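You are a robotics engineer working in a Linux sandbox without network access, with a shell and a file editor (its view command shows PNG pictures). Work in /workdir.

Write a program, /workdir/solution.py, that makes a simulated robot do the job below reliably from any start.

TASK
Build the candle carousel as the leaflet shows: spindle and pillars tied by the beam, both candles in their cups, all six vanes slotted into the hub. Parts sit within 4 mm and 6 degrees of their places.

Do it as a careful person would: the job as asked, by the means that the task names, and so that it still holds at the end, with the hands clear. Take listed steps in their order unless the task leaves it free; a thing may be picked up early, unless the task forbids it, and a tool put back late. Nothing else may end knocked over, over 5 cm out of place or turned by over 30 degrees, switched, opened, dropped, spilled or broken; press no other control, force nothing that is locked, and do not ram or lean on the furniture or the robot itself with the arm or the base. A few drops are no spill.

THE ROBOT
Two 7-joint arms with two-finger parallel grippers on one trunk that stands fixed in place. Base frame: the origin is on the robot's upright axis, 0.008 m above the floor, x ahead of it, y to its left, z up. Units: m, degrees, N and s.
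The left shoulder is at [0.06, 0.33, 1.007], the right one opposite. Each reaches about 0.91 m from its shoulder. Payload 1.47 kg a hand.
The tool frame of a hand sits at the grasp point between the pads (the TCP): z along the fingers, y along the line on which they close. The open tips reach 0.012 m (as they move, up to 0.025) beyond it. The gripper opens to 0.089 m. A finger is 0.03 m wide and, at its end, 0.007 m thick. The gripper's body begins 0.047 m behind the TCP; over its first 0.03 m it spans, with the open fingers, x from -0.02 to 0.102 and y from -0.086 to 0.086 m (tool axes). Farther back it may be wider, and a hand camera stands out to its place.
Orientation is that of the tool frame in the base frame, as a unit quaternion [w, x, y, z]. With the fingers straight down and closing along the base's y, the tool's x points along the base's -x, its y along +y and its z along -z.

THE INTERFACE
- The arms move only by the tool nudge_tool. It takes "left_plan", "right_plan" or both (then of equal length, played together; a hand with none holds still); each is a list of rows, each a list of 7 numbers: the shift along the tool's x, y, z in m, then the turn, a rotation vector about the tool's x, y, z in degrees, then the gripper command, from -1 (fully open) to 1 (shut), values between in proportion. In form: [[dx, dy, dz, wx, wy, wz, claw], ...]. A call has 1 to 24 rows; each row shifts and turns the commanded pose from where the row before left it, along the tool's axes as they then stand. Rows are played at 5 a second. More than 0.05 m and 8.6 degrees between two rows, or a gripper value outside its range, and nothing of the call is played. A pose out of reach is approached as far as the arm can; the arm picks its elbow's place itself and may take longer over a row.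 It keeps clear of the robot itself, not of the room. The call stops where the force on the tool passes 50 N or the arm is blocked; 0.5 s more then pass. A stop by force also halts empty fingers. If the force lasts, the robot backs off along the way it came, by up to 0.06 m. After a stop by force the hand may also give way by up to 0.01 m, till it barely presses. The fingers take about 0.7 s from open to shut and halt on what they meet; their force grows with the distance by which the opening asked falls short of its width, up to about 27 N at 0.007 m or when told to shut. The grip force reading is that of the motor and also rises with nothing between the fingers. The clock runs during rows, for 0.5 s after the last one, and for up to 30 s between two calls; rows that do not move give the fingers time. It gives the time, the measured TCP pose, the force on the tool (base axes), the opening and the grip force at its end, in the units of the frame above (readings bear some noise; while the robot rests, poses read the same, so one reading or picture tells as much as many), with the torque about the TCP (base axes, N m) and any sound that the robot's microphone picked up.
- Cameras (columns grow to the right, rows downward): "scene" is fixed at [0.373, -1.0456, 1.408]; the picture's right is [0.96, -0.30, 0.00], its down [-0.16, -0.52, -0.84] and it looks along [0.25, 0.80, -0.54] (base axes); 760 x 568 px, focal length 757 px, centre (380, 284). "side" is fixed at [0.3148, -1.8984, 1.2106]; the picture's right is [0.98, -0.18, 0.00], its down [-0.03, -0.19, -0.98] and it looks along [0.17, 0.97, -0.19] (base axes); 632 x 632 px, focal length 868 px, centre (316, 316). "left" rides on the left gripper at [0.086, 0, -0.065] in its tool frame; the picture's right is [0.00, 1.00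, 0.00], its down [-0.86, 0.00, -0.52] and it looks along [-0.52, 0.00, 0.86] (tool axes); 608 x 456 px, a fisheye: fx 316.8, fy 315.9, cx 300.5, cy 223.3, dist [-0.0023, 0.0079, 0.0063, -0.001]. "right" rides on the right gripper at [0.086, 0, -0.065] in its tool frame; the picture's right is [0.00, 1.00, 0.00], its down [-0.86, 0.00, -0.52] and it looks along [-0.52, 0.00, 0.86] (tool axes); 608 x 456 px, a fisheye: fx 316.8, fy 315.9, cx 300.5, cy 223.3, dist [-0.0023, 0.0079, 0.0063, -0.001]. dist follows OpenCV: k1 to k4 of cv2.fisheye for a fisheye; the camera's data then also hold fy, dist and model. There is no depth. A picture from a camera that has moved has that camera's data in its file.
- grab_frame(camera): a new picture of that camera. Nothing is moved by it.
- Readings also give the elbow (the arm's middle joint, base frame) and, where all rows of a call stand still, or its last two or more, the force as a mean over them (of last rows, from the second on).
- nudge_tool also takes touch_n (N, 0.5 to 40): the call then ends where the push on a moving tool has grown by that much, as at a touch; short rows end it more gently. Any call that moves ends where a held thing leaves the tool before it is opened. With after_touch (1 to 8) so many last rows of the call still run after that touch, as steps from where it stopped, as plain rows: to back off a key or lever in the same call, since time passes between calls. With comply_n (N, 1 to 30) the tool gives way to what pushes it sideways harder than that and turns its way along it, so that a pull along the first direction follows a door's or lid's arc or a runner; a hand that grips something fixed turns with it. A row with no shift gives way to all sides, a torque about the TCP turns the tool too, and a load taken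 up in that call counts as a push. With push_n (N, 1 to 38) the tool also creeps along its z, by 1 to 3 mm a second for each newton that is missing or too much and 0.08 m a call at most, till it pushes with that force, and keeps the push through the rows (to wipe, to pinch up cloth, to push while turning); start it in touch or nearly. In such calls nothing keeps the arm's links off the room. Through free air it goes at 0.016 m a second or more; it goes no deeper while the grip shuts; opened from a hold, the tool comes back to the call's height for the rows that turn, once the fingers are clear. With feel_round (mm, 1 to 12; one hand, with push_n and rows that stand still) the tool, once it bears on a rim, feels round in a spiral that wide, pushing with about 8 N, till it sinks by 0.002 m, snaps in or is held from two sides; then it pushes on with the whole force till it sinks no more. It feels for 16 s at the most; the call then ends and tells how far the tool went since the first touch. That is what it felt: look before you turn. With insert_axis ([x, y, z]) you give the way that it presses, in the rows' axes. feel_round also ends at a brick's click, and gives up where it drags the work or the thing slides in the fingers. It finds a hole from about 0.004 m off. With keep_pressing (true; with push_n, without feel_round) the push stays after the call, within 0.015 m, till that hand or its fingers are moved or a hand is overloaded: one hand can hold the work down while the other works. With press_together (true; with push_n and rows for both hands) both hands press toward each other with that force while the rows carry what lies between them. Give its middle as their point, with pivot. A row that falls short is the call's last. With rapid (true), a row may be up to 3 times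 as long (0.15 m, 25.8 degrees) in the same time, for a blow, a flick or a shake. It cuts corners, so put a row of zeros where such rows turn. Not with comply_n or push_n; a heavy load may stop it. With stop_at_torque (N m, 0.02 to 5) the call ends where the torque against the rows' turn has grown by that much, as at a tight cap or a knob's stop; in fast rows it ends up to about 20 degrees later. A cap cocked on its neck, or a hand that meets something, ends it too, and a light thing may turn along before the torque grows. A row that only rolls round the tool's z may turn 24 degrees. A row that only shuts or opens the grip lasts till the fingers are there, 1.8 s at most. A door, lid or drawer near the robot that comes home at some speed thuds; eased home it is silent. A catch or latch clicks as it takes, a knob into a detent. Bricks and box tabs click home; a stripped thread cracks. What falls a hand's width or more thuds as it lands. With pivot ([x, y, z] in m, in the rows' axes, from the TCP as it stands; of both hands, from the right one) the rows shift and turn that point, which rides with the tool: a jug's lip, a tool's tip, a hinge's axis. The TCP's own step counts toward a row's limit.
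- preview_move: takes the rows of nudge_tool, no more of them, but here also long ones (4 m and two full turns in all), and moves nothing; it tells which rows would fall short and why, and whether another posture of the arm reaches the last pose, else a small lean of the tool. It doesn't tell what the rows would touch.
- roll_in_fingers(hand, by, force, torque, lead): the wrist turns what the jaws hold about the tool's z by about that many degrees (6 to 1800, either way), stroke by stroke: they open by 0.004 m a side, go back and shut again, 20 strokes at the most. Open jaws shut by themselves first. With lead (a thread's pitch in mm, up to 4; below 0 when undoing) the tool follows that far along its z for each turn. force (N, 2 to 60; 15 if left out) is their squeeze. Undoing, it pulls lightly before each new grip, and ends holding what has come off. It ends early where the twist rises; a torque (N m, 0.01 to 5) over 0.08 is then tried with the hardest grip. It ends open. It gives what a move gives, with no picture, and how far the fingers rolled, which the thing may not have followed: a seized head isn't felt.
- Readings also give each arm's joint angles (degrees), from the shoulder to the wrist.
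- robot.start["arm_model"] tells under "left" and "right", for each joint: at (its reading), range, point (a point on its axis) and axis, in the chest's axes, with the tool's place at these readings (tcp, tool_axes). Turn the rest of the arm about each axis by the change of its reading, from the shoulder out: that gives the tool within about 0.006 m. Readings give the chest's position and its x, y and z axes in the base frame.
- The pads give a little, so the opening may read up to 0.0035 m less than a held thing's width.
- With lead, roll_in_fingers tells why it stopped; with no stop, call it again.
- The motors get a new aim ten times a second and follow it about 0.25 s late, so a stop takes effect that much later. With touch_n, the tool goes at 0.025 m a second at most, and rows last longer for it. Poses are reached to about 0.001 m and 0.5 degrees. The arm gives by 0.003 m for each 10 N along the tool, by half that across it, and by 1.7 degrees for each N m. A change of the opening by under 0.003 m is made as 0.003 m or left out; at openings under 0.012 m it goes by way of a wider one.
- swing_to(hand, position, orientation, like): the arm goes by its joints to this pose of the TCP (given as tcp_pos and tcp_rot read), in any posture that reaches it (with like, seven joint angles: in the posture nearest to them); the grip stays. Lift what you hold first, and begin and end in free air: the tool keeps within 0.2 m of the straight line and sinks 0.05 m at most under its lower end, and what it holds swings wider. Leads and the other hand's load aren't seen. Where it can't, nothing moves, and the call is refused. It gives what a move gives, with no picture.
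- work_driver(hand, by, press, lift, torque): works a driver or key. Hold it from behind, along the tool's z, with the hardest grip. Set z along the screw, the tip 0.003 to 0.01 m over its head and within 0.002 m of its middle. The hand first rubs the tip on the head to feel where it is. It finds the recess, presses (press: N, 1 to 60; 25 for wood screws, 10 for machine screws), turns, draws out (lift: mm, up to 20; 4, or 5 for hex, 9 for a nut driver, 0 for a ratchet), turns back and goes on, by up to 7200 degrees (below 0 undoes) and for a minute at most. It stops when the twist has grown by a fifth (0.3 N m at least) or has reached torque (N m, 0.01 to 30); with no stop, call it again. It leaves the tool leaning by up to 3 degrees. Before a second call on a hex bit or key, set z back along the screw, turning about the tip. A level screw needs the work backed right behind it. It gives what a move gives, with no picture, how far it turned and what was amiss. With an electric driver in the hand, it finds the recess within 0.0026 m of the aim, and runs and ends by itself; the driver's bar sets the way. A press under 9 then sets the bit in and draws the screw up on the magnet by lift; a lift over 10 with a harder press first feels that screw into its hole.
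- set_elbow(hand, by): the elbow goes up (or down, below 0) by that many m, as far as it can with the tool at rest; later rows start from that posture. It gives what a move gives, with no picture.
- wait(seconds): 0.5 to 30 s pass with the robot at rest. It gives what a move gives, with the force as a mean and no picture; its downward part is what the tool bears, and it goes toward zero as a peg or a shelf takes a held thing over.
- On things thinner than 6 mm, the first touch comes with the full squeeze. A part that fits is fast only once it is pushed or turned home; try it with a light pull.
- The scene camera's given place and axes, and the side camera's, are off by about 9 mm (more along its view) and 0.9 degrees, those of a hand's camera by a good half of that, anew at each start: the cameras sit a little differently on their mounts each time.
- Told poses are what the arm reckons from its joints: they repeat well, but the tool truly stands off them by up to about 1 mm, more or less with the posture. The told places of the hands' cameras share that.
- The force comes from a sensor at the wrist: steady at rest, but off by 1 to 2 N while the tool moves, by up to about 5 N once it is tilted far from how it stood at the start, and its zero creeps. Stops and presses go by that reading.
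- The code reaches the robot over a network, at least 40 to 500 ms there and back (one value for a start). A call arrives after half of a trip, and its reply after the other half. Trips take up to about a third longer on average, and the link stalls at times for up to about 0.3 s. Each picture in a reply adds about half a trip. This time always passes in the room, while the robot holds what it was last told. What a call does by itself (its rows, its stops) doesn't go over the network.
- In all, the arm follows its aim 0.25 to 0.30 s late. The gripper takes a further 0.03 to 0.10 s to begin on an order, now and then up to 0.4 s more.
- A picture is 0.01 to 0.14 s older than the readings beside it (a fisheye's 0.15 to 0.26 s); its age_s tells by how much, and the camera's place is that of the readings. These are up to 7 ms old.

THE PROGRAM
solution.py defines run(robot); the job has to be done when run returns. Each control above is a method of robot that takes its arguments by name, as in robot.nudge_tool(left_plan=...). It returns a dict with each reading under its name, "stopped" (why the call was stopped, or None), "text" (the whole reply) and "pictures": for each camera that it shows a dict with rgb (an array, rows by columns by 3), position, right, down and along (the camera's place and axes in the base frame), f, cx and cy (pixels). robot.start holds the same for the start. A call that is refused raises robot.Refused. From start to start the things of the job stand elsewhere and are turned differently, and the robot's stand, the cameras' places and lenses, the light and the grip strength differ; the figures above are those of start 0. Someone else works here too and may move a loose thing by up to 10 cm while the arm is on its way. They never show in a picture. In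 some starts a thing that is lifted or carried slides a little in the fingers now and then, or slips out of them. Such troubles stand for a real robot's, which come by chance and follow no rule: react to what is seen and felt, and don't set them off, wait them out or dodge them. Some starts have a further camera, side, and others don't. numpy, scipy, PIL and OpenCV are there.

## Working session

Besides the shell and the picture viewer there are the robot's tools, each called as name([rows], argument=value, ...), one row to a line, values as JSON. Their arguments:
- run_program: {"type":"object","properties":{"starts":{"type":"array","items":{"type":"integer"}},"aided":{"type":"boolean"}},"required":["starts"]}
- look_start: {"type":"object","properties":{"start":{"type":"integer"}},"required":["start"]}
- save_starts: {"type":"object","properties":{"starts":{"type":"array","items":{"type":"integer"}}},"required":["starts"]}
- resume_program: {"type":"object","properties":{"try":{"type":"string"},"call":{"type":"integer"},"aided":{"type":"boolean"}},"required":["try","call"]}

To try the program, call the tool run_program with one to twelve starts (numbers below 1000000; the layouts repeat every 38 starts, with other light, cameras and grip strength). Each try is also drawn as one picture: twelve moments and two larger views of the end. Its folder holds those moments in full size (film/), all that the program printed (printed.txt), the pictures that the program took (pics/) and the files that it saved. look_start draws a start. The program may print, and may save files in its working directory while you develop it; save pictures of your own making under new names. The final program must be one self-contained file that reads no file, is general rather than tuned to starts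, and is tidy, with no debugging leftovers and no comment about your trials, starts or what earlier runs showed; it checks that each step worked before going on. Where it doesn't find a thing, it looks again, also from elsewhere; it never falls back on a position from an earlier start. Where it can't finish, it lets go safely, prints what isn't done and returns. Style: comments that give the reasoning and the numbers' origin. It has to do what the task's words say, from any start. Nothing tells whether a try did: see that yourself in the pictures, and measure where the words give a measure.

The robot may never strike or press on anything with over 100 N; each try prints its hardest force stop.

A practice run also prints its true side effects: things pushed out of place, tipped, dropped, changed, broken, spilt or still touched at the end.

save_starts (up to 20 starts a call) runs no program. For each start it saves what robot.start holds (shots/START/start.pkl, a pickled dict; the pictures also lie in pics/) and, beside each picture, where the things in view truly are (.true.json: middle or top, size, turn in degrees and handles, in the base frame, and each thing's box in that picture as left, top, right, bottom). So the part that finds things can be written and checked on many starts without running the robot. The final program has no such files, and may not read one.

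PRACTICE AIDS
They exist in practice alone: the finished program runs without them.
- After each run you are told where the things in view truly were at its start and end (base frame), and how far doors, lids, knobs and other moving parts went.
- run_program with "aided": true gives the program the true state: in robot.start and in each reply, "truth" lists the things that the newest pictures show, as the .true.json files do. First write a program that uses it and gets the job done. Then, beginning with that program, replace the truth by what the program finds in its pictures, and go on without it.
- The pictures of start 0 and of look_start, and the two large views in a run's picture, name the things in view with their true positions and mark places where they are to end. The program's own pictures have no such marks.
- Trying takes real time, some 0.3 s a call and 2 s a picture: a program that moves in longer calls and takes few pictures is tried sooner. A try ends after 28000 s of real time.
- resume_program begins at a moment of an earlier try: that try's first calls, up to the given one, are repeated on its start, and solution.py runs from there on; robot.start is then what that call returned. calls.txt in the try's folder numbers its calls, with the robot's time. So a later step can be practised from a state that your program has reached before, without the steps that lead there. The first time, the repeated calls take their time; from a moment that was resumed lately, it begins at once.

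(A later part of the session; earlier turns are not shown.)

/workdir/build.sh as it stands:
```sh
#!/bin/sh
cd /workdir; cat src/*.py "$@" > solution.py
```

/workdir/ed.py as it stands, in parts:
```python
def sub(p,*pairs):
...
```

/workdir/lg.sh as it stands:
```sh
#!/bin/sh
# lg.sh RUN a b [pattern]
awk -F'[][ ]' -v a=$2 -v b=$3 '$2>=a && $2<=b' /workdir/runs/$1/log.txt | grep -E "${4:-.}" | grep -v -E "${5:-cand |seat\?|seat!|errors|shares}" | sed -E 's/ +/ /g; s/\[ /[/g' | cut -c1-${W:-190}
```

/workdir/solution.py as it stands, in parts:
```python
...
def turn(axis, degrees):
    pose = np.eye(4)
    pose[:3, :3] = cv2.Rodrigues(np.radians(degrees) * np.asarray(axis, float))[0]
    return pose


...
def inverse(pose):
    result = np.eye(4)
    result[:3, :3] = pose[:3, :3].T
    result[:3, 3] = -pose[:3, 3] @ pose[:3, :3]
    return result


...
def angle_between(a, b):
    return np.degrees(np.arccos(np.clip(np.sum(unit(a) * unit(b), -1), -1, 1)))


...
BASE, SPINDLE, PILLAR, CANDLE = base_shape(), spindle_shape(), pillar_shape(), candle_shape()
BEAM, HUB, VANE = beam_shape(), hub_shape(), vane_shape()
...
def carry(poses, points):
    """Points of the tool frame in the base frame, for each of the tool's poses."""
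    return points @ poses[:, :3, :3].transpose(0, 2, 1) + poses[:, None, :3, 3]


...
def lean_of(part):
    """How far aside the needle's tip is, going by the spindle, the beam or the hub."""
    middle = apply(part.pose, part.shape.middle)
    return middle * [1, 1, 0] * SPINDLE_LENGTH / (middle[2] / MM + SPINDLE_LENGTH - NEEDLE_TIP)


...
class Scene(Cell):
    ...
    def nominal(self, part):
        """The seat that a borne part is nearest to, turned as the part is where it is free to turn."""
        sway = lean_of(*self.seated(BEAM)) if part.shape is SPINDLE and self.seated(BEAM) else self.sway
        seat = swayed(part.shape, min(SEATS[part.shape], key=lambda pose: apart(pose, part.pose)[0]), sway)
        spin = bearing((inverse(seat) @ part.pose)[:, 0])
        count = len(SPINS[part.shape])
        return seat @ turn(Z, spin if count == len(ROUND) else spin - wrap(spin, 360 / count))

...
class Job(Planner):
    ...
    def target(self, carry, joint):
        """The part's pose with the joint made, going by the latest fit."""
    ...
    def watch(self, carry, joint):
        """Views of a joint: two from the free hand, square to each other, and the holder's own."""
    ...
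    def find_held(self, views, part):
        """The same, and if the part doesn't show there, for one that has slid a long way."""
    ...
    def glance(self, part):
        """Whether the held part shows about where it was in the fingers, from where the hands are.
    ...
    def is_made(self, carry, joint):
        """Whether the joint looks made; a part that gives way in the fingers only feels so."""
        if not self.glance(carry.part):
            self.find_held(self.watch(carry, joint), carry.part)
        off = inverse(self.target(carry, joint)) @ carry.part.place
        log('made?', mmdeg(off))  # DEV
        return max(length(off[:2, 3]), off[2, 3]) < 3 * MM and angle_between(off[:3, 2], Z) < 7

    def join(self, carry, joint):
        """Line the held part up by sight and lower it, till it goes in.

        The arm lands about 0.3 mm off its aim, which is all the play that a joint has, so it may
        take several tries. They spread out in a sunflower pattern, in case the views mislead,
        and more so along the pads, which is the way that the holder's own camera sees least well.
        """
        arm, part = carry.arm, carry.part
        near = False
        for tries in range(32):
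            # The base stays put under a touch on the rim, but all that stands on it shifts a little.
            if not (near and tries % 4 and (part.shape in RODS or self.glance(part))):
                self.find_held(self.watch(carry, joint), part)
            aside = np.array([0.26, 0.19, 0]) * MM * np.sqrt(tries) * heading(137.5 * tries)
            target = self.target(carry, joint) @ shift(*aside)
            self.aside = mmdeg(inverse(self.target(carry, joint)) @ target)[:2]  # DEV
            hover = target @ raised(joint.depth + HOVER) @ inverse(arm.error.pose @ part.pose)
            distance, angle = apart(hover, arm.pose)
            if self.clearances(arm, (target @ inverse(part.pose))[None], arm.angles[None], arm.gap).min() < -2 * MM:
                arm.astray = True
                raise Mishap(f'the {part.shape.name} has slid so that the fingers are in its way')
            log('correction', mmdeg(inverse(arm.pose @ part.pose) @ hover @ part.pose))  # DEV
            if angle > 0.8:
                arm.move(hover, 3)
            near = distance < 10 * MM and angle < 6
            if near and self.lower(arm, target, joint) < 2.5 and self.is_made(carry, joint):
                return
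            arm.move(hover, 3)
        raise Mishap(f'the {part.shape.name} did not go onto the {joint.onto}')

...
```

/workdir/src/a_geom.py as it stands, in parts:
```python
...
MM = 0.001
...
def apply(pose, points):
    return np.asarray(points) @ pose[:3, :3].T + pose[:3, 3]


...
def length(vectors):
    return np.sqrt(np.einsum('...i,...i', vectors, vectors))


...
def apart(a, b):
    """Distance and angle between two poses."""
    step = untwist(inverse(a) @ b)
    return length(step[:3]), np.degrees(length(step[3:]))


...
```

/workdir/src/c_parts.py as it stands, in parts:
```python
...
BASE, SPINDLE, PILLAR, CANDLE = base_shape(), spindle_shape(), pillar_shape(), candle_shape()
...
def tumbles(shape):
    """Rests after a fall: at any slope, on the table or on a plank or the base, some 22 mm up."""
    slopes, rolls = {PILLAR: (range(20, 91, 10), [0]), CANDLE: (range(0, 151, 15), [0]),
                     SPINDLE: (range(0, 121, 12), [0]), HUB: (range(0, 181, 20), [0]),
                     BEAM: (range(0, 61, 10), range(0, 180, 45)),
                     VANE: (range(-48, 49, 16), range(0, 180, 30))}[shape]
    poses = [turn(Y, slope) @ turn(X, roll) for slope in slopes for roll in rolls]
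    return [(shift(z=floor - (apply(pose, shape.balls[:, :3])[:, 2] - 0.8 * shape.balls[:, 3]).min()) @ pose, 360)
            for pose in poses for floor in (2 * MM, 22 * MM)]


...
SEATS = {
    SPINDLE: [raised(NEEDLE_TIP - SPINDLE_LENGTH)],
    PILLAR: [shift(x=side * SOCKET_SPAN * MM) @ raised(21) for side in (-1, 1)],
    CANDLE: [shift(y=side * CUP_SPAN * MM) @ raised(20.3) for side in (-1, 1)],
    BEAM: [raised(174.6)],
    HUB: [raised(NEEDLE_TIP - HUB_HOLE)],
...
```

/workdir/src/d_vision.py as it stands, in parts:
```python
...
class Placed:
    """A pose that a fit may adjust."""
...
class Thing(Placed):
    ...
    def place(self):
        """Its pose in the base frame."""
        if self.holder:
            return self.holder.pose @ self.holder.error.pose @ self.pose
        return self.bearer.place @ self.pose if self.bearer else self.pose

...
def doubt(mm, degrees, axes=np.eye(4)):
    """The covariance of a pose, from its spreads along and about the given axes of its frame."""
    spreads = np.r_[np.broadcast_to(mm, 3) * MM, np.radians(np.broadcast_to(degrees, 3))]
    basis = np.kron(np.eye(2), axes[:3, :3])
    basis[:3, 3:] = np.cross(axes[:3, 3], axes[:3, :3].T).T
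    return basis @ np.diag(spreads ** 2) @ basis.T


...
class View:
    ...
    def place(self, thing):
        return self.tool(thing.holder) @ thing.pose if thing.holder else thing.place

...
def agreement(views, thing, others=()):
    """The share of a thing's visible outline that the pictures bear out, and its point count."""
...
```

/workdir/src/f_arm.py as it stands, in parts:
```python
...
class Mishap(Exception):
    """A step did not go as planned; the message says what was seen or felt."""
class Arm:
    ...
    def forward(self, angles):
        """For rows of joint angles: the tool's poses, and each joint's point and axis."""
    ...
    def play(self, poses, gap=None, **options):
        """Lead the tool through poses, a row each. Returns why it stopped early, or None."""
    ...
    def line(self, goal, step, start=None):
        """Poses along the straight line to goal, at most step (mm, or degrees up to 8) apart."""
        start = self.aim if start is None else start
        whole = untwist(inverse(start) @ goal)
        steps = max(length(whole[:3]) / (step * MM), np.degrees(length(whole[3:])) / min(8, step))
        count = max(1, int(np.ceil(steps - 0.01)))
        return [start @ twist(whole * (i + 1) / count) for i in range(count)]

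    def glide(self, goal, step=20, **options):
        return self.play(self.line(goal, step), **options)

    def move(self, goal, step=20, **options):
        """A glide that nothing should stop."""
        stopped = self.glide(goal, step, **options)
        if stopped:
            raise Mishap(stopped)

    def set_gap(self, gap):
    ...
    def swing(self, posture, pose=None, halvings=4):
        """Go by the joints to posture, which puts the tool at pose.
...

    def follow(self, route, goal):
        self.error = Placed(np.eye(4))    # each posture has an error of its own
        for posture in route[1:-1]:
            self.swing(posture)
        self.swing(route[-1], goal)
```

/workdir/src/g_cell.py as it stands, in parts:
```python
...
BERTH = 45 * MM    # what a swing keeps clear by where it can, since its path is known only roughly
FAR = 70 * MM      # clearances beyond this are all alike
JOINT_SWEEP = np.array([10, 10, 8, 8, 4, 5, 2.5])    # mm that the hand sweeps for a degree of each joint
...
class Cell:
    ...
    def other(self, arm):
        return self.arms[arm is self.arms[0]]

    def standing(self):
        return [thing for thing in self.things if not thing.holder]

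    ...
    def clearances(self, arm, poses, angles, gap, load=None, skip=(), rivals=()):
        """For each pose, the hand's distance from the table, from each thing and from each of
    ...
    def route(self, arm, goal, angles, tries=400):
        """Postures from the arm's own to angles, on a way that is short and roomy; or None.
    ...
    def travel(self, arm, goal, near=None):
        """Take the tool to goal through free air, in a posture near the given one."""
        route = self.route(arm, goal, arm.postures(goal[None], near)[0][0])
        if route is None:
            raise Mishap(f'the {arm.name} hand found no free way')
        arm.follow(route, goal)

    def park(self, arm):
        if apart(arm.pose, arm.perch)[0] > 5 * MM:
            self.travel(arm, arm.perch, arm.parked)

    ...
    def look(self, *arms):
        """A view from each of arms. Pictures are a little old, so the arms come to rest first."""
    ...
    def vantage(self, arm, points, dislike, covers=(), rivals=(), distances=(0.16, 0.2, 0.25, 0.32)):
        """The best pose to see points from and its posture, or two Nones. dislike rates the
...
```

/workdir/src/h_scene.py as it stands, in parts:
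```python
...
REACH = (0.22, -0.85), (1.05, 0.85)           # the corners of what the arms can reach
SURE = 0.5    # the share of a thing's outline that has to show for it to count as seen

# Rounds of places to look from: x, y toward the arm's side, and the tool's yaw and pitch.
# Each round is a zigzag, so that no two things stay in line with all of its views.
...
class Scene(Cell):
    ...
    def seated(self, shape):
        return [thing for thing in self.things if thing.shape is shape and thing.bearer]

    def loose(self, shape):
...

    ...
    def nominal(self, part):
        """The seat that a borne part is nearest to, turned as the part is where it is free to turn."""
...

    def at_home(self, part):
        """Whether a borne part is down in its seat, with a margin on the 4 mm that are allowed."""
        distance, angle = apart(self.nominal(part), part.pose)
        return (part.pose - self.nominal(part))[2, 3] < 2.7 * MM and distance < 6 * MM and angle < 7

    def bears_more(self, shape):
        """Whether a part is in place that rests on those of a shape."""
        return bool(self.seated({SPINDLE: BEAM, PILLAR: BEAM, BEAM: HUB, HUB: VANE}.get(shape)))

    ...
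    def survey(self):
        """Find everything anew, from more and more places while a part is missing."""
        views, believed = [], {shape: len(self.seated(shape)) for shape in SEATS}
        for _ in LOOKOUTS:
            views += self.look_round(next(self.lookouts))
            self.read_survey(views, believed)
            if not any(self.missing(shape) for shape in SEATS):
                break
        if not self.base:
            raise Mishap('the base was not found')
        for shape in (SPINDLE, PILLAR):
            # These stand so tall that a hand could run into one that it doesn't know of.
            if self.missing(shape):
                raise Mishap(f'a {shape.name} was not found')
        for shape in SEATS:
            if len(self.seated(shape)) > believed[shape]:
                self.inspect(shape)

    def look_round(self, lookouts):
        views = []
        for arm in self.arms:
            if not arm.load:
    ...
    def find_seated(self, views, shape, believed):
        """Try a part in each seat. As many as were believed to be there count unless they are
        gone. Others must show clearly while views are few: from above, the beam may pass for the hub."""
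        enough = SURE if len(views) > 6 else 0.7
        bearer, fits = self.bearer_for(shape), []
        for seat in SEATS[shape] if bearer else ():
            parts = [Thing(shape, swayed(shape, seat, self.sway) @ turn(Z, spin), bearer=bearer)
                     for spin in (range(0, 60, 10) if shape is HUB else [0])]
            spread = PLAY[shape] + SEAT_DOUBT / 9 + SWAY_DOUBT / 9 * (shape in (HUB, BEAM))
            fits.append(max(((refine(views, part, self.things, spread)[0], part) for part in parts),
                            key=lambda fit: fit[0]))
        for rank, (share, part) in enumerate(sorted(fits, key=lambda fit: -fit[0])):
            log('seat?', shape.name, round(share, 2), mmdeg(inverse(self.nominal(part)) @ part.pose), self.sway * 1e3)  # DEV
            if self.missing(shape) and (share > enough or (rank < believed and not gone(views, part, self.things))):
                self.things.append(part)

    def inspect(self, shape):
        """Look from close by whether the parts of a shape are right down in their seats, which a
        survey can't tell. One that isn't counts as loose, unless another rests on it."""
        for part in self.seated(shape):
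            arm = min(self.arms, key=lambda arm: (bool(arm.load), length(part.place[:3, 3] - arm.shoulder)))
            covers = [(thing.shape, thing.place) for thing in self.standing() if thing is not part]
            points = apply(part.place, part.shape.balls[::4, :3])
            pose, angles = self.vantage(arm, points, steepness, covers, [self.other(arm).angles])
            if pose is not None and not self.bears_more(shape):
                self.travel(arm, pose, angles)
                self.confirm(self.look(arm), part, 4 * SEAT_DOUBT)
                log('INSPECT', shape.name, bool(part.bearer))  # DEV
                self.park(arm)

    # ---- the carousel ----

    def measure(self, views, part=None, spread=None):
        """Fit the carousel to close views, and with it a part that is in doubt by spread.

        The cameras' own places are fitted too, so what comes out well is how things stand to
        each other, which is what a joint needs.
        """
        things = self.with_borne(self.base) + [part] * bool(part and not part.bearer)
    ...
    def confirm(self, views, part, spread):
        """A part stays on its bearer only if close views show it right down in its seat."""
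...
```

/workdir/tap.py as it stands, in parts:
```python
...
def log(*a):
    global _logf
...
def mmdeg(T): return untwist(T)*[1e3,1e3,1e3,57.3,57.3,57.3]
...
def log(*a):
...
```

```bash
cd /workdir && cp -r src old/src_032 && cat ed.py && cat > e1.py <<'E'
from ed import sub
sub('f_', '''
    def follow(self, route, goal):
        self.error = Placed(np.eye(4))    # each posture has an error of its own
        for posture in route[1:-1]:
            self.swing(posture)
        self.swing(route[-1], goal)
''', '',
'''    def move(self, goal, step=20, **options):
        """A glide that nothing should stop."""
        stopped = self.glide(goal, step, **options)
        if stopped:
            raise Mishap(stopped)
''', '''    def follow(self, poses):
        """Play rows that nothing should stop."""
        stopped = self.play(poses)
        if stopped:
            raise Mishap(stopped)

    def move(self, goal, step=20):
        self.follow(self.line(goal, step))
''')
sub('g_', '''FAR = 70 * MM ''', '''STRAY = 20 * MM    # the joints lag unevenly, which takes a swing up to 15 mm off its path
FAR = 70 * MM ''',
'''        arm.follow(route, goal)
''', '''        arm.error = Placed(np.eye(4))    # each posture has an error of its own
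        for start, end in zip(route, route[1:]):
            self.go_leg(arm, start, end, goal if end is route[-1] else None)

    def go_leg(self, arm, start, end, goal):
        """Swing from one posture to the next, but where room is short go by rows, which keep to
        the path unless the wrist is nearly straight. 20 mm of sweep are within a row's limits."""
        path = np.linspace(start, end, 2 + int(np.abs(end - start) @ JOINT_SWEEP / 20))
        poses = arm.forward(path)[0]
        if goal is not None:
            poses[-1] = goal
        room = self.clearances(arm, poses, path, arm.gap, arm.load).min(1)
        bend = np.abs(path[:, 5])
        tight = (np.minimum(room[:-1], room[1:]) < STRAY) & (np.minimum(bend[:-1], bend[1:]) > 10)
        for by_rows, stretch in itertools.groupby(range(1, len(path)), lambda i: tight[i - 1]):
            *between, last = stretch
            log('leg', arm.name, by_rows, len(between) + 1, (room[between + [last]].min() * 1e3).round())  # DEV
            if by_rows:
                arm.follow(poses[between + [last]])
                log('legerr', (arm.angles - path[last]).round())  # DEV
            else:
                arm.swing(path[last], poses[last])
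''')
sub('h_', '''SURE = 0.5    # the share of a thing's outline that has to show for it to count as seen
''', '''SURE = 0.5     # the share of a thing's outline that has to show for it to count as seen
CLEAR = 0.7    # the share that shows of nearly every thing that is just where it is taken to be
''',
'''        for shape in SEATS:
            if len(self.seated(shape)) > believed[shape]:
                self.inspect(shape)
''', '''        for shape in SEATS:
            parts = self.seated(shape)
            for part in parts:
                doubtful = len(parts) > believed[shape] or agreement(views, part, self.things)[0] < CLEAR
                if doubtful and not self.bears_more(shape):
                    self.inspect(part)
''',
'enough = SURE if len(views) > 6 else 0.7', 'enough = SURE if len(views) > 6 else CLEAR',
('    def inspect(self, shape):', '    # ---- the carousel ----'), '''    def inspect(self, part):
        """Look from close by whether a part is right down in its seat, which a survey can't tell.
        One that isn't counts as loose."""
        arm = min(self.arms, key=lambda arm: (bool(arm.load), length(part.place[:3, 3] - arm.shoulder)))
        covers = [(thing.shape, thing.place) for thing in self.standing() if thing is not part]
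        points = apply(part.place, part.shape.balls[::4, :3])
        pose, angles = self.vantage(arm, points, steepness, covers, [self.other(arm).angles])
        if pose is not None:
            self.travel(arm, pose, angles)
            self.confirm(self.look(arm), part, doubt((2, 2, 4), 3))
            log('INSPECT', part.shape.name, bool(part.bearer))  # DEV
            self.park(arm)

''',
('''        """Whether a borne part is down in its seat''', '''    def bears_more'''), '''        """Whether a borne part is down in its seat, with a margin on the 4 mm that are allowed.
        A pillar can stick at a lean of 5 degrees, and then the beam won't go on."""
        distance, angle = apart(self.nominal(part), part.pose)
        return ((part.pose - self.nominal(part))[2, 3] < 2.7 * MM and distance < 6 * MM
                and angle < (2.5 if part.shape is PILLAR else 7))

''')
sub('c_', 'PILLAR: (range(20, 91, 10), [0])', 'PILLAR: (range(0, 91, 10), [0])')
E
python e1.py; grep -n "\.move(" src/*.py; grep -n "def inspect" -B3 -A18 src/h_*.py; grep -n "def at_home" -A10 src/h_*.py; cat one.py; cat fum.py | head -40
```

```text
def sub(p,*pairs):
    import glob
    p=glob.glob('/workdir/src/'+p+'*')[0]; s=open(p).read()
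    for a,b in zip(pairs[::2],pairs[1::2]):
        if isinstance(a,tuple):
            assert s.count(a[0])==1,(p,a[0],s.count(a[0])); i=s.index(a[0]); j=s.index(a[1],i+1) if a[1] else len(s); s=s[:i]+b+s[j:]
        else:
            assert s.count(a)==1,(p,a,s.count(a)); s=s.replace(a,b)
    open(p,'w').write(s)
src/f_arm.py:219:                self.move(pose)
src/j_job.py:80:            arm.move(lifted(start, 45 * MM), 5)
src/j_job.py:167:        arm.move(station(joint.depth + HOVER - 1), 5)
src/j_job.py:232:                arm.move(hover, 3)
src/j_job.py:236:            arm.move(hover, 3)
src/j_job.py:246:            arm.move(lifted(arm.aim, HOVER * MM), 3)
232-            if self.missing(shape) and (share > enough or (rank < believed and not gone(views, part, self.things))):
233-                self.things.append(part)
234-
235:    def inspect(self, part):
236-        """Look from close by whether a part is right down in its seat, which a survey can't tell.
237-        One that isn't counts as loose."""
238-        arm = min(self.arms, key=lambda arm: (bool(arm.load), length(part.place[:3, 3] - arm.shoulder)))
239-        covers = [(thing.shape, thing.place) for thing in self.standing() if thing is not part]
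240-        points = apply(part.place, part.shape.balls[::4, :3])
241-        pose, angles = self.vantage(arm, points, steepness, covers, [self.other(arm).angles])
242-        if pose is not None:
243-            self.travel(arm, pose, angles)
244-            self.confirm(self.look(arm), part, doubt((2, 2, 4), 3))
245-            log('INSPECT', part.shape.name, bool(part.bearer))  # DEV
246-            self.park(arm)
247-
248-    # ---- the carousel ----
249-
250-    def measure(self, views, part=None, spread=None):
251-        """Fit the carousel to close views, and with it a part that is in doubt by spread.
252-
253-        The cameras' own places are fitted too, so what comes out well is how things stand to
94:    def at_home(self, part):
95-        """Whether a borne part is down in its seat, with a margin on the 4 mm that are allowed.
96-        A pillar can stick at a lean of 5 degrees, and then the beam won't go on."""
97-        distance, angle = apart(self.nominal(part), part.pose)
98-        return ((part.pose - self.nominal(part))[2, 3] < 2.7 * MM and distance < 6 * MM
99-                and angle < (2.5 if part.shape is PILLAR else 7))
100-
101-    def bears_more(self, shape):
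102-        """Whether a part is in place that rests on those of a shape."""
103-        return bool(self.seated({SPINDLE: BEAM, PILLAR: BEAM, BEAM: HUB, HUB: VANE}.get(shape)))
104-

_undone = Job.undone
def _few(self):
    u = _undone(self)
    if self.base and not hasattr(self, 'n0'): self.n0 = len(u)
    return u if len(u) >= getattr(self, 'n0', 0) else []
Job.undone = _few

_plan = None
def fumble(job, arm):
    global _plan, _rng
    if _plan is None:
        _rng = np.random.default_rng(int(np.abs(job.robot.start['pictures']['left']['rgb'].astype(int)).sum()) % 100000)
        _plan = {s: int(_rng.integers(0, len(SEATS[s]))) for s, p in zip(SEATS, (.5, .3, .4, .6, .8, .9)) if _rng.random() < p}
        log('FUMBLES', {s.name: k for s, k in _plan.items()})
    s = arm.load.shape
    if s in _plan and len(job.seated(s)) == _plan[s]:
        del _plan[s]
        arm.move(lifted(arm.aim, 45 * MM), 5)
        f = _rng.uniform(0.1, 0.95)
        for k in range(12):
            pose = arm.aim.copy()
            goal = apply(job.base.pose, [0, 0, 0.28 if s in (BEAM, HUB, VANE) else 0.2])
            pose[:3, 3] += f * (goal - pose[:3, 3]) + (0.03 + 0.1 * f * (1 - f)) * Z
            pose = pose @ twist(np.r_[0, 0, 0, _rng.normal(size=3) * [0.5, 1.0, 0.2] * (1 - k / 12)])
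            a, c = arm.postures(pose[None])
            if np.isfinite(c[0]) and pose[2, 2] < 0.1 and job.clearances(arm, pose[None], a, arm.gap + 6, arm.load, rivals=[job.other(arm).angles]).min() > 0.012: break
        try: job.travel(arm, pose, a[0])
        except Mishap as m:
            log('no way to fumble', m)
            if not arm.load: raise
        log('FUMBLE', s.name, round(f, 2), arm.load.place[:3, 3], arm.load.place[:3, 2])
        load, arm.load = arm.load, None
        arm.play([arm.aim], arm.grasp.width + 12)
        arm.play([arm.aim] * 3)
        arm.load = load
        arm.set_gap(0)
```

```bash
cd /workdir && python - <<'E'
from ed import sub
sub('g_','20 mm of sweep are','16 mm of sweep are','JOINT_SWEEP / 20','JOINT_SWEEP / 16')
E
cat > ex11.py <<'E'

_undone = Job.undone
def _few(self):
    u = _undone(self)
    return u if not self.seated(BEAM) else []
Job.undone = _few
E
./build.sh ex11.py tap.py; python -m py_compile solution.py
```

```text
(no output)
```

resume_program(try="032_start109", call=209)

```text
start 109: the program ran to its end; ended at 1146 s after 452 calls; force stops 0; side effects: none; picture: runs/036_start109/film.png
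truly, at the start (base frame, m): carousel base middle [0.685, -0.072, 0.76], turned -96.0 degrees; carousel spindle middle [0.686, 0.395, 0.829], turned 60.0 degrees; carousel pillar middle [0.72, 0.214, 0.834], turned -6.0 degrees; carousel candle middle [0.711, 0.124, 0.782], turned -6.0 degrees; carousel pillar middle [0.716, 0.169, 0.834], turned -6.0 degrees; carousel candle middle [0.707, 0.08, 0.782], turned -6.0 degrees; carousel beam middle [0.493, 0.276, 0.747], turned 108.0 degrees; carousel hub middle [0.513, -0.192, 0.752], turned 115.0 degrees; carousel vane middle [0.688, -0.265, 0.759], turned -173.0 degrees; carousel vane middle [0.693, -0.311, 0.759], turned -173.0 degrees; carousel vane middle [0.699, -0.356, 0.759], turned -173.0 degrees; carousel vane middle [0.704, -0.402, 0.759], turned -173.0 degrees; carousel vane middle [0.545, -0.38, 0.748], turned -93.0 degrees; carousel vane middle [0.599, -0.492, 0.748], turned 86.0 degrees
truly, at the end (base frame, m): carousel base middle [0.685, -0.07, 0.76], turned -96.0 degrees; carousel spindle middle [0.686, -0.07, 0.861], turned -112.0 degrees; carousel pillar middle [0.692, -0.002, 0.845], turned 60.0 degrees; carousel candle middle [0.615, -0.063, 0.797], turned -26.0 degrees; carousel pillar middle [0.679, -0.138, 0.845], turned -53.0 degrees; carousel candle middle [0.756, -0.077, 0.797], turned 80.0 degrees; carousel beam middle [0.685, -0.07, 0.921], turned 84.0 degrees; carousel hub middle [0.513, -0.192, 0.752], turned 115.0 degrees; carousel vane middle [0.688, -0.265, 0.759], turned -173.0 degrees; carousel vane middle [0.693, -0.311, 0.759], turned -173.0 degrees; carousel vane middle [0.699, -0.356, 0.759], turned -173.0 degrees; carousel vane middle [0.704, -0.402, 0.759], turned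 -173.0 degrees; carousel vane middle [0.545, -0.38, 0.748], turned -93.0 degrees; carousel vane middle [0.599, -0.492, 0.748], turned 86.0 degrees
The carousel is built.
```

```bash
cd /workdir; grep -E "MISHAP|PLAN|INSPECT|SURVEY|PLACED|seat\? pillar|STOP|REFUSED|pre-grasp|\] gap" runs/036_start109/log.txt | sed -E 's/ +/ /g; s/\[ /[/g' | cut -c1-200; grep -E "leg .* True|legerr" runs/036_start109/log.txt | sed -E 's/ +/ /g; s/\[ /[/g' | paste - - | head -40
```

```text
[28 458s] seat? pillar 0.42 [-0.66 -0.56 0.37 -3.27 -1.45 -0.04] [0. 0. 0.]
[28 458s] seat? pillar 0.1 [0.02 -0.49 0.22 0.22 0.02 -0. ] [0. 0. 0.]
[28 458s] SURVEY 6 [('ba', 685, -70, 761), ('sp+', 680, -69, 861), ('ca+', 756, -77, 797), ('le', 971, -223, 874), ('bl', 720, 198, 752), ('ra', 757, -373, 753), ('pi', 414, 139, 749), ('be', 494, 276
[54 516s] seat? pillar 0.43 [-0.51 -0.52 -1.29 -3.25 -0.95 -0.03] [0. 0. 0.]
[54 516s] seat? pillar 0.11 [0.06 -0.05 0.27 0.95 0.36 -0. ] [0. 0. 0.]
[54 516s] SURVEY 12 [('ba', 685, -70, 761), ('sp+', 680, -69, 861), ('ca+', 756, -77, 797), ('le', 971, -223, 874), ('bl', 720, 198, 752), ('ra', 757, -373, 754), ('pi', 414, 138, 748), ('be', 494, 27
[58 551s] PLACED spindle [0.6 -0.39 19.89] [0.6 -0.39 -0.31 -3.23 1.44 0.04]
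[58 551s] INSPECT spindle True
[64 562s] PLACED candle [0.19 -71.19 21.75] [0.19 -0.19 1.45 0.14 -0.99 0. ]
[64 562s] INSPECT candle True
[66 566s] PLAN pillar left 0.05 65 [28. 42. -1. 113. -6. -40. -6.] True [31. 44. 2. 112. 18. -42. -10.]
[71 574s] pre-grasp pillar 0.72 [0.43 -0.35 -0.07 0.02 -0.28 0. ]
[73 580s] gap 13.7 [-0.7 -0.9 0.1]
[105 630s] PLACED pillar [67.9 -0.47 20.51] [0.48 0.02 -0.49 -0.08 -0.05 -0. ]
[105 630s] PLAN pillar right 1.43 75 [52. 53. -0. 69. 1. 73. 5.] True [12. 44. -0. 127. -13. -66. 2.]
[113 644s] pre-grasp pillar 0.77 [0.03 0.61 -3.03 0.28 -0. 0. ]
[115 650s] gap 13.7 [-0.6 -0.2 2.1]
[142 694s] PLACED pillar [-68.17 -0.02 20.62] [-0.06 -0.16 -0.38 0.2 0.55 -0. ]
[142 694s] PLAN candle left 0.06 60 [19. 47. 1. 116. 6. -44. -3.] True [35. 44. -0. 118. -1. -43. 1.]
[147 705s] pre-grasp candle 0.88 [0.45 -0.38 0. 0. 0. 0. ]
[149 710s] gap 13.7 [-0.6 -0.7 0.1]
[173 751s] PLACED candle [-0.07 70.51 20.76] [0.46 0.18 0.46 -0.18 -0.42 -0. ]
[173 751s] PLAN beam right 1.03 20 [50. 64. -1. 54. 22. 53. -70.] True [17. 37. -0. 73. 21. 64. -75.]
[182 769s] pre-grasp beam 0.81 [-0.28 0.41 0.38 -0. 0. -0.05]
[184 774s] gap 23.900000000000002 [-0.6 0.9 1.7]
[424 1103s] PLACED beam [0.48 -0.34 174.21] [0.48 -0.34 -0.39 0.13 0.15 -0.11]
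[450 1146s] seat? pillar 0.86 [0.15 -0.02 0. 0.06 -0.13 0. ] [0. -0. 0.]
[450 1146s] seat? pillar 0.66 [0.03 0.01 0.56 0.05 -0.02 0. ] [0. -0. 0.]
[450 1146s] SURVEY 4 [('ba', 685, -70, 761), ('be+', 685, -70, 921), ('pi+', 692, -2, 844), ('pi+', 678, -137, 845), ('sp+', 686, -69, 861), ('ca+', 615, -62, 796), ('ca+', 756, -78, 797), ('le', 971,
```

```bash
cd /workdir && grep -E "\] leg" runs/036_start109/log.txt | awk '{print $5,$7}' | sort | uniq -c | sort -k3 -n | head -12;  grep -E "peck beam|measured beam|made|shares" runs/036_start109/log.txt | awk -F'[][ ]' '$2>184' | sed -E 's/ +/ /g; s/\[ /[/g' | cut -c1-130 | awk 'NR<14 || NR>84'; grep -c "peck beam" runs/03[02]_*/log.txt | cut -d: -f2 | xargs
```

```text
      2 False 25.0
      2 False 26.0
      3 False 27.0
      1 False 28.0
      1 False 29.0
      4 False 30.0
      3 False 31.0
      1 False 32.0
      3 False 34.0
      3 False 35.0
      2 False 36.0
      2 False 37.0
[204 809s] measured beam ['0.88 30', '0.89 32', '0.90 49'] [0.43 0. 0.48 -0.04 0.11 0.02] 
[204 809s] shares ba 0.78/352 sp 0.87/260 ca 0.92/116 pi 0.88/196 ca 0.92/116 pi 0.88/191 be 0.94/111
[206 815s] peck beam [0. 0.] left -3.7 of 12 [-0.39 0.03]
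[209 816s] measured beam ['0.78 70', '0.88 45'] [-0.08 0.04 -0.08 0.1 0.14 0.01] 
[209 816s] shares ba 0.79/242 sp 0.81/136 ca 0.92/83 pi 0.77/104 ca 0.92/72 pi 0.93/97 be 0.84/115
[209 816s] made? [-4.34 3.3 -3.61 -0.03 0.44 -0.1 ]
[213 820s] measured beam ['0.89 34', '0.90 48'] [-0. 0.02 0.29 0.02 -0.11 -0.02] 
[213 820s] shares ba 0.77/230 sp 0.87/136 ca 0.94/83 pi 0.86/97 ca 0.93/64 pi 0.88/92 be 0.93/82
[215 826s] peck beam [-0.19 0.13] left -4.2 of 12 [0.25 -0.18]
[218 827s] measured beam ['0.79 70', '0.85 45'] [0.05 -0.01 0.17 -0.05 0.17 0.02] 
[218 827s] shares ba 0.76/243 sp 0.83/135 ca 0.90/83 pi 0.82/103 ca 0.93/72 pi 0.93/95 be 0.84/115
[218 827s] made? [-3.67 2.54 -3.98 -0.01 -0.06 -0.11]
[222 832s] measured beam ['0.89 34', '0.92 49'] [-0.06 -0. -0.04 0.01 -0.11 -0.01] 
[371 1030s] measured beam ['0.91 41', '0.90 48'] [-0.04 0.01 -0.1 -0.02 -0.13 0. ] 
[371 1030s] shares ba 0.81/229 sp 0.90/137 ca 0.93/83 pi 0.86/97 ca 0.86/55 pi 0.85/90 be 0.93/89
[373 1036s] peck beam [-1.07 0.03] left -3.7 of 12 [-0.07 -0.61]
[376 1037s] measured beam ['0.72 69', '0.85 44'] [-0.14 -0.03 0.46 -0.18 -0.01 -0.01] 
[376 1037s] shares ba 0.79/231 sp 0.89/137 ca 0.88/83 pi 0.90/97 ca 0.93/56 pi 0.86/91 be 0.79/113
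[376 1037s] made? [-4.48 2.62 -2.92 -0.07 -0.08 0.09]
[380 1042s] measured beam ['0.91 41', '0.94 49'] [0.12 -0.01 -0.4 0.06 -0.05 -0.02] 
[380 1042s] shares ba 0.78/234 sp 0.88/140 ca 0.90/83 pi 0.87/97 ca 0.90/55 pi 0.86/90 be 0.96/90
[382 1046s] peck beam [0.78 -0.57] left 12.4 of 12 [0.34 -0.37]
[386 1048s] measured beam ['0.89 41', '0.88 48'] [-0.01 0.01 -0.16 0. -0.05 0.01] 
[386 1048s] shares ba 0.76/234 sp 0.86/142 ca 0.94/83 pi 0.86/97 ca 0.92/56 pi 0.84/90 be 0.91/89
[388 1054s] peck beam [-0.05 0.83] left -3.2 of 12 [0.01 -0.24]
[391 1055s] measured beam ['0.77 67', '0.89 44'] [-0.02 -0.01 0.37 -0.01 0.15 -0.01] 
[391 1055s] shares ba 0.79/231 sp 0.87/138 ca 0.88/83 pi 0.89/97 ca 0.93/55 pi 0.90/90 be 0.84/111
[391 1055s] made? [-0.66 1.21 -3.39 0.02 -0.07 0.03]
[401 1071s] measured beam ['0.93 56', '0.88 57', '0.89 42'] [0.17 -0.04 -0.82 0.02 0.02 0. ] 
[401 1071s] shares ba 0.78/340 sp 0.85/237 ca 0.92/96 pi 0.92/193 ca 0.97/121 pi 0.94/186 be 0.94/155
[414 1090s] measured beam ['0.83 26', '0.88 30', '0.93 42'] [-0.02 0.04 0.39 0. -0.05 0.04] 
[414 1090s] shares ba 0.80/293 sp 0.87/201 ca 0.93/88 pi 0.90/198 ca 0.92/113 pi 0.93/147 be 0.94/98
[416 1096s] peck beam [-0.19 0.13] left -0.9 of 12 [0.02 0.01]
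[419 1097s] measured beam ['0.54 53', '0.89 34'] [-0.04 0.13 0.04 0.13 -0.17 0.06] 
[419 1097s] shares ba 0.80/231 sp 0.80/139 ca 0.89/72 pi 0.82/70 ca 0.93/70 pi 0.91/67 be 0.70/87
[419 1097s] made? [-0.29 0.87 -1.17 0.12 -0.21 -0.01]
[424 1103s] measured beam ['0.75 54', '0.94 51'] [0.48 -0.34 -0.39 0.13 0.15 -0.11] 
[424 1103s] shares ba 0.80/231 sp 0.91/161 ca 0.94/65 pi 0.80/71 be 0.87/105 ca 0.93/52 pi 0.93/67
2 2 2 2 2 2 2 2 6 0 2 2 73 2 2 2 2 2 2 2 2 2 2 2
```

```bash
cd /workdir && ./lg.sh 036_start109 190 222 . "cand |shares|leg"; python - <<'E'
import cv2
a=cv2.imread('runs/036_start109/snap209.jpg'); cv2.imwrite('m.jpg',cv2.resize(a,None,fx=.5,fy=.5,interpolation=cv2.INTER_AREA))
E
```

```text
[196 798s] vantage 3.21
[196 798s] watch [-112.71 -112.71 13.94] [62. 58. 0. 72. -88. 98. 85.]
[204 809s] measured spindle ['0.89 120', '0.83 118', '0.72 22'] [0.04 -0.65 0.39 -3.08 0.2 0. ] 
[204 809s] measured beam ['0.88 30', '0.89 32', '0.90 49'] [0.43 0. 0.48 -0.04 0.11 0.02] 
[204 809s] errors [1.3 0. -1.6 0.2 0.1 -0. ] [1.2 0.3 -0.5 -0. -0.1 0.1] [-0.4 0.8 0.8 0.2 -0. 0. ]
[204 809s] correction [-0.92 2.02 -0.02 0.04 -0.34 0.01]
[206 815s] peck beam [0. 0.] left -3.7 of 12 [-0.39 0.03]
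[209 816s] measured spindle ['0.82 102', '0.70 34'] [-0.25 -0.22 0.16 -2.07 1.47 -0. ] 
[209 816s] measured beam ['0.78 70', '0.88 45'] [-0.08 0.04 -0.08 0.1 0.14 0.01] 
[209 816s] errors [1.1 0.2 -0.3 -0.1 -0.1 0.1] [-0.5 0.6 0.7 0.1 -0. -0. ]
[209 816s] made? [-4.34 3.3 -3.61 -0.03 0.44 -0.1 ]
[213 820s] measured spindle ['0.87 118', '0.76 18'] [0.19 -0.52 0.17 -2.79 0.57 -0. ] 
[213 820s] measured beam ['0.89 34', '0.90 48'] [-0. 0.02 0.29 0.02 -0.11 -0.02] 
[213 820s] errors [1.2 0.2 -0.5 -0.1 -0.1 0.1] [-0.2 0.7 1. 0.2 -0. 0. ]
[213 820s] correction [1.02 -0.84 0.08 -0.12 0.1 0.1 ]
[215 826s] peck beam [-0.19 0.13] left -4.2 of 12 [0.25 -0.18]
[218 827s] measured spindle ['0.84 100', '0.71 35'] [-0.31 -0.1 0.14 -1.94 1.62 -0. ] 
[218 827s] measured beam ['0.79 70', '0.85 45'] [0.05 -0.01 0.17 -0.05 0.17 0.02] 
[218 827s] errors [1.3 0.2 -0.3 -0.1 -0.1 0.2] [-0.7 0.4 1. 0.1 0.1 0. ]
[218 827s] made? [-3.67 2.54 -3.98 -0.01 -0.06 -0.11]
[222 832s] measured spindle ['0.88 118', '0.72 22'] [0.19 -0.46 0.24 -2.79 0.62 -0. ] 
[222 832s] measured beam ['0.89 34', '0.92 49'] [-0.06 -0. -0.04 0.01 -0.11 -0.01] 
[222 832s] errors [1.1 0.3 -0.4 -0.1 -0.1 0.2] [-0.7 0.7 1. 0.1 0. 0. ]
[222 832s] correction [1.07 -0.04 0.69 -0.04 0.15 0.11]
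```

View /workdir/m.jpg

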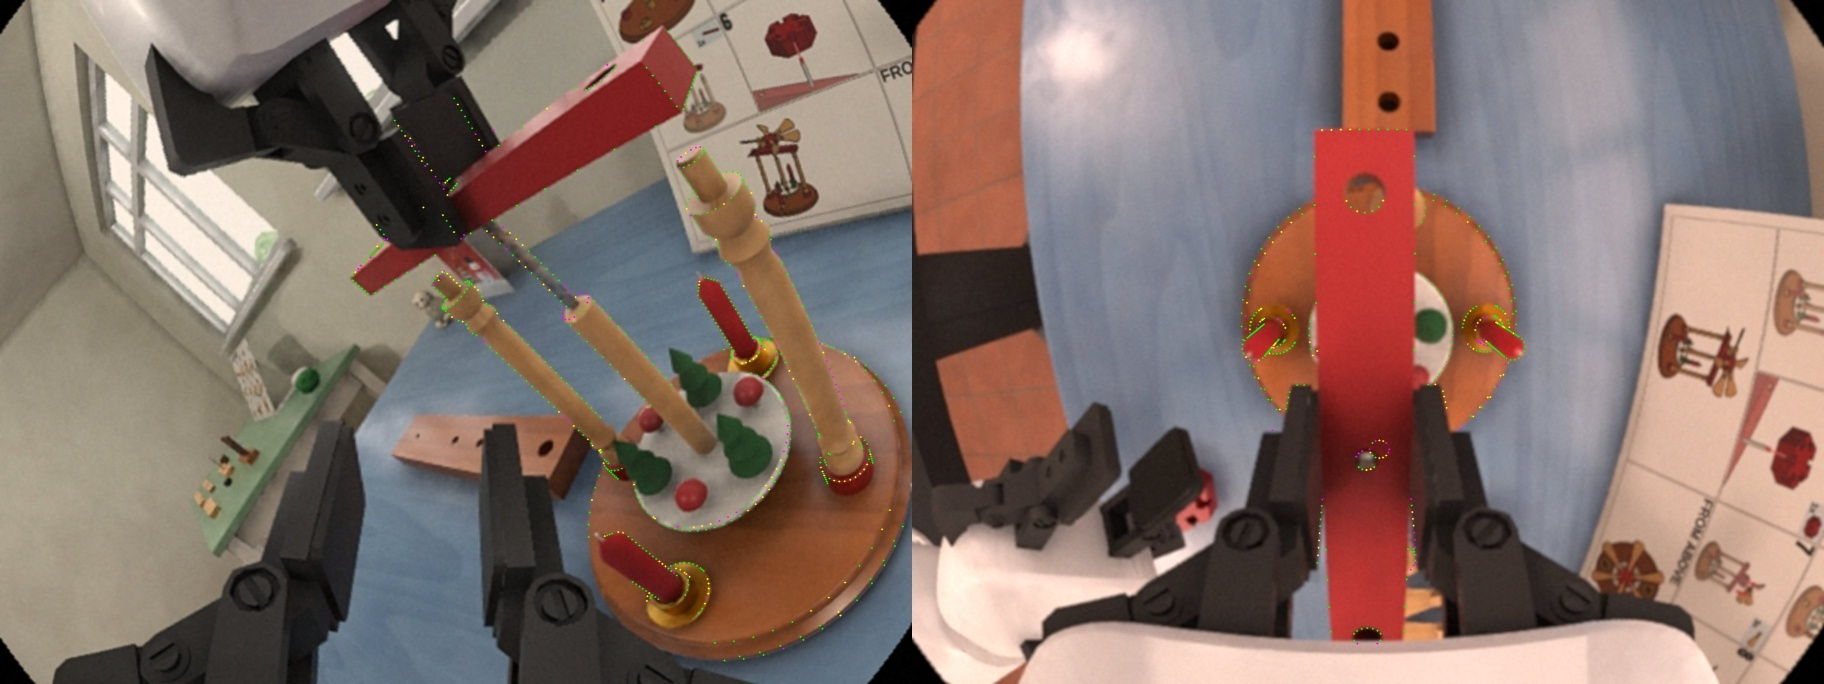

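```bash
cd /workdir && cat > e1.py <<'E'
from ed import sub
sub('h_', '''        """The seat that a borne part is nearest to, turned as the part is where it is free to turn."""
        sway = lean_of(*self.seated(BEAM)) if part.shape is SPINDLE and self.seated(BEAM) else self.sway
''', '''        """The seat that a borne part is nearest to, turned as the part is where it is free to turn.
        The spindle leans with the beam, and without one it keeps any lean that it has."""
        sway = lean_of([*self.seated(BEAM), part][0]) if part.shape is SPINDLE else self.sway
''')
sub('j_', ('''        if not self.glance(carry.part):
            self.find_held(self.watch(carry, joint), carry.part)''', '    def join('), '''        def fits():
            off = inverse(self.target(carry, joint)) @ carry.part.place
            log('made?', mmdeg(off))  # DEV
            return max(length(off[:2, 3]), off[2, 3]) < 3 * MM and angle_between(off[:3, 2], Z) < 7

        if not (self.glance(carry.part) and fits()):
            self.find_held(self.watch(carry, joint), carry.part)
        return fits()

''')
E
python e1.py; grep -n "def is_made" -A14 src/j_*; ./build.sh tap.py; python -m py_compile solution.py
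```

```text
201:    def is_made(self, carry, joint):
202-        """Whether the joint looks made; a part that gives way in the fingers only feels so."""
203-        def fits():
204-            off = inverse(self.target(carry, joint)) @ carry.part.place
205-            log('made?', mmdeg(off))  # DEV
206-            return max(length(off[:2, 3]), off[2, 3]) < 3 * MM and angle_between(off[:3, 2], Z) < 7
207-
208-        if not (self.glance(carry.part) and fits()):
209-            self.find_held(self.watch(carry, joint), carry.part)
210-        return fits()
211-
212-    def join(self, carry, joint):
213-        """Line the held part up by sight and lower it, till it goes in.
214-
215-        The arm lands about 0.3 mm off its aim, which is all the play that a joint has, so it may
```

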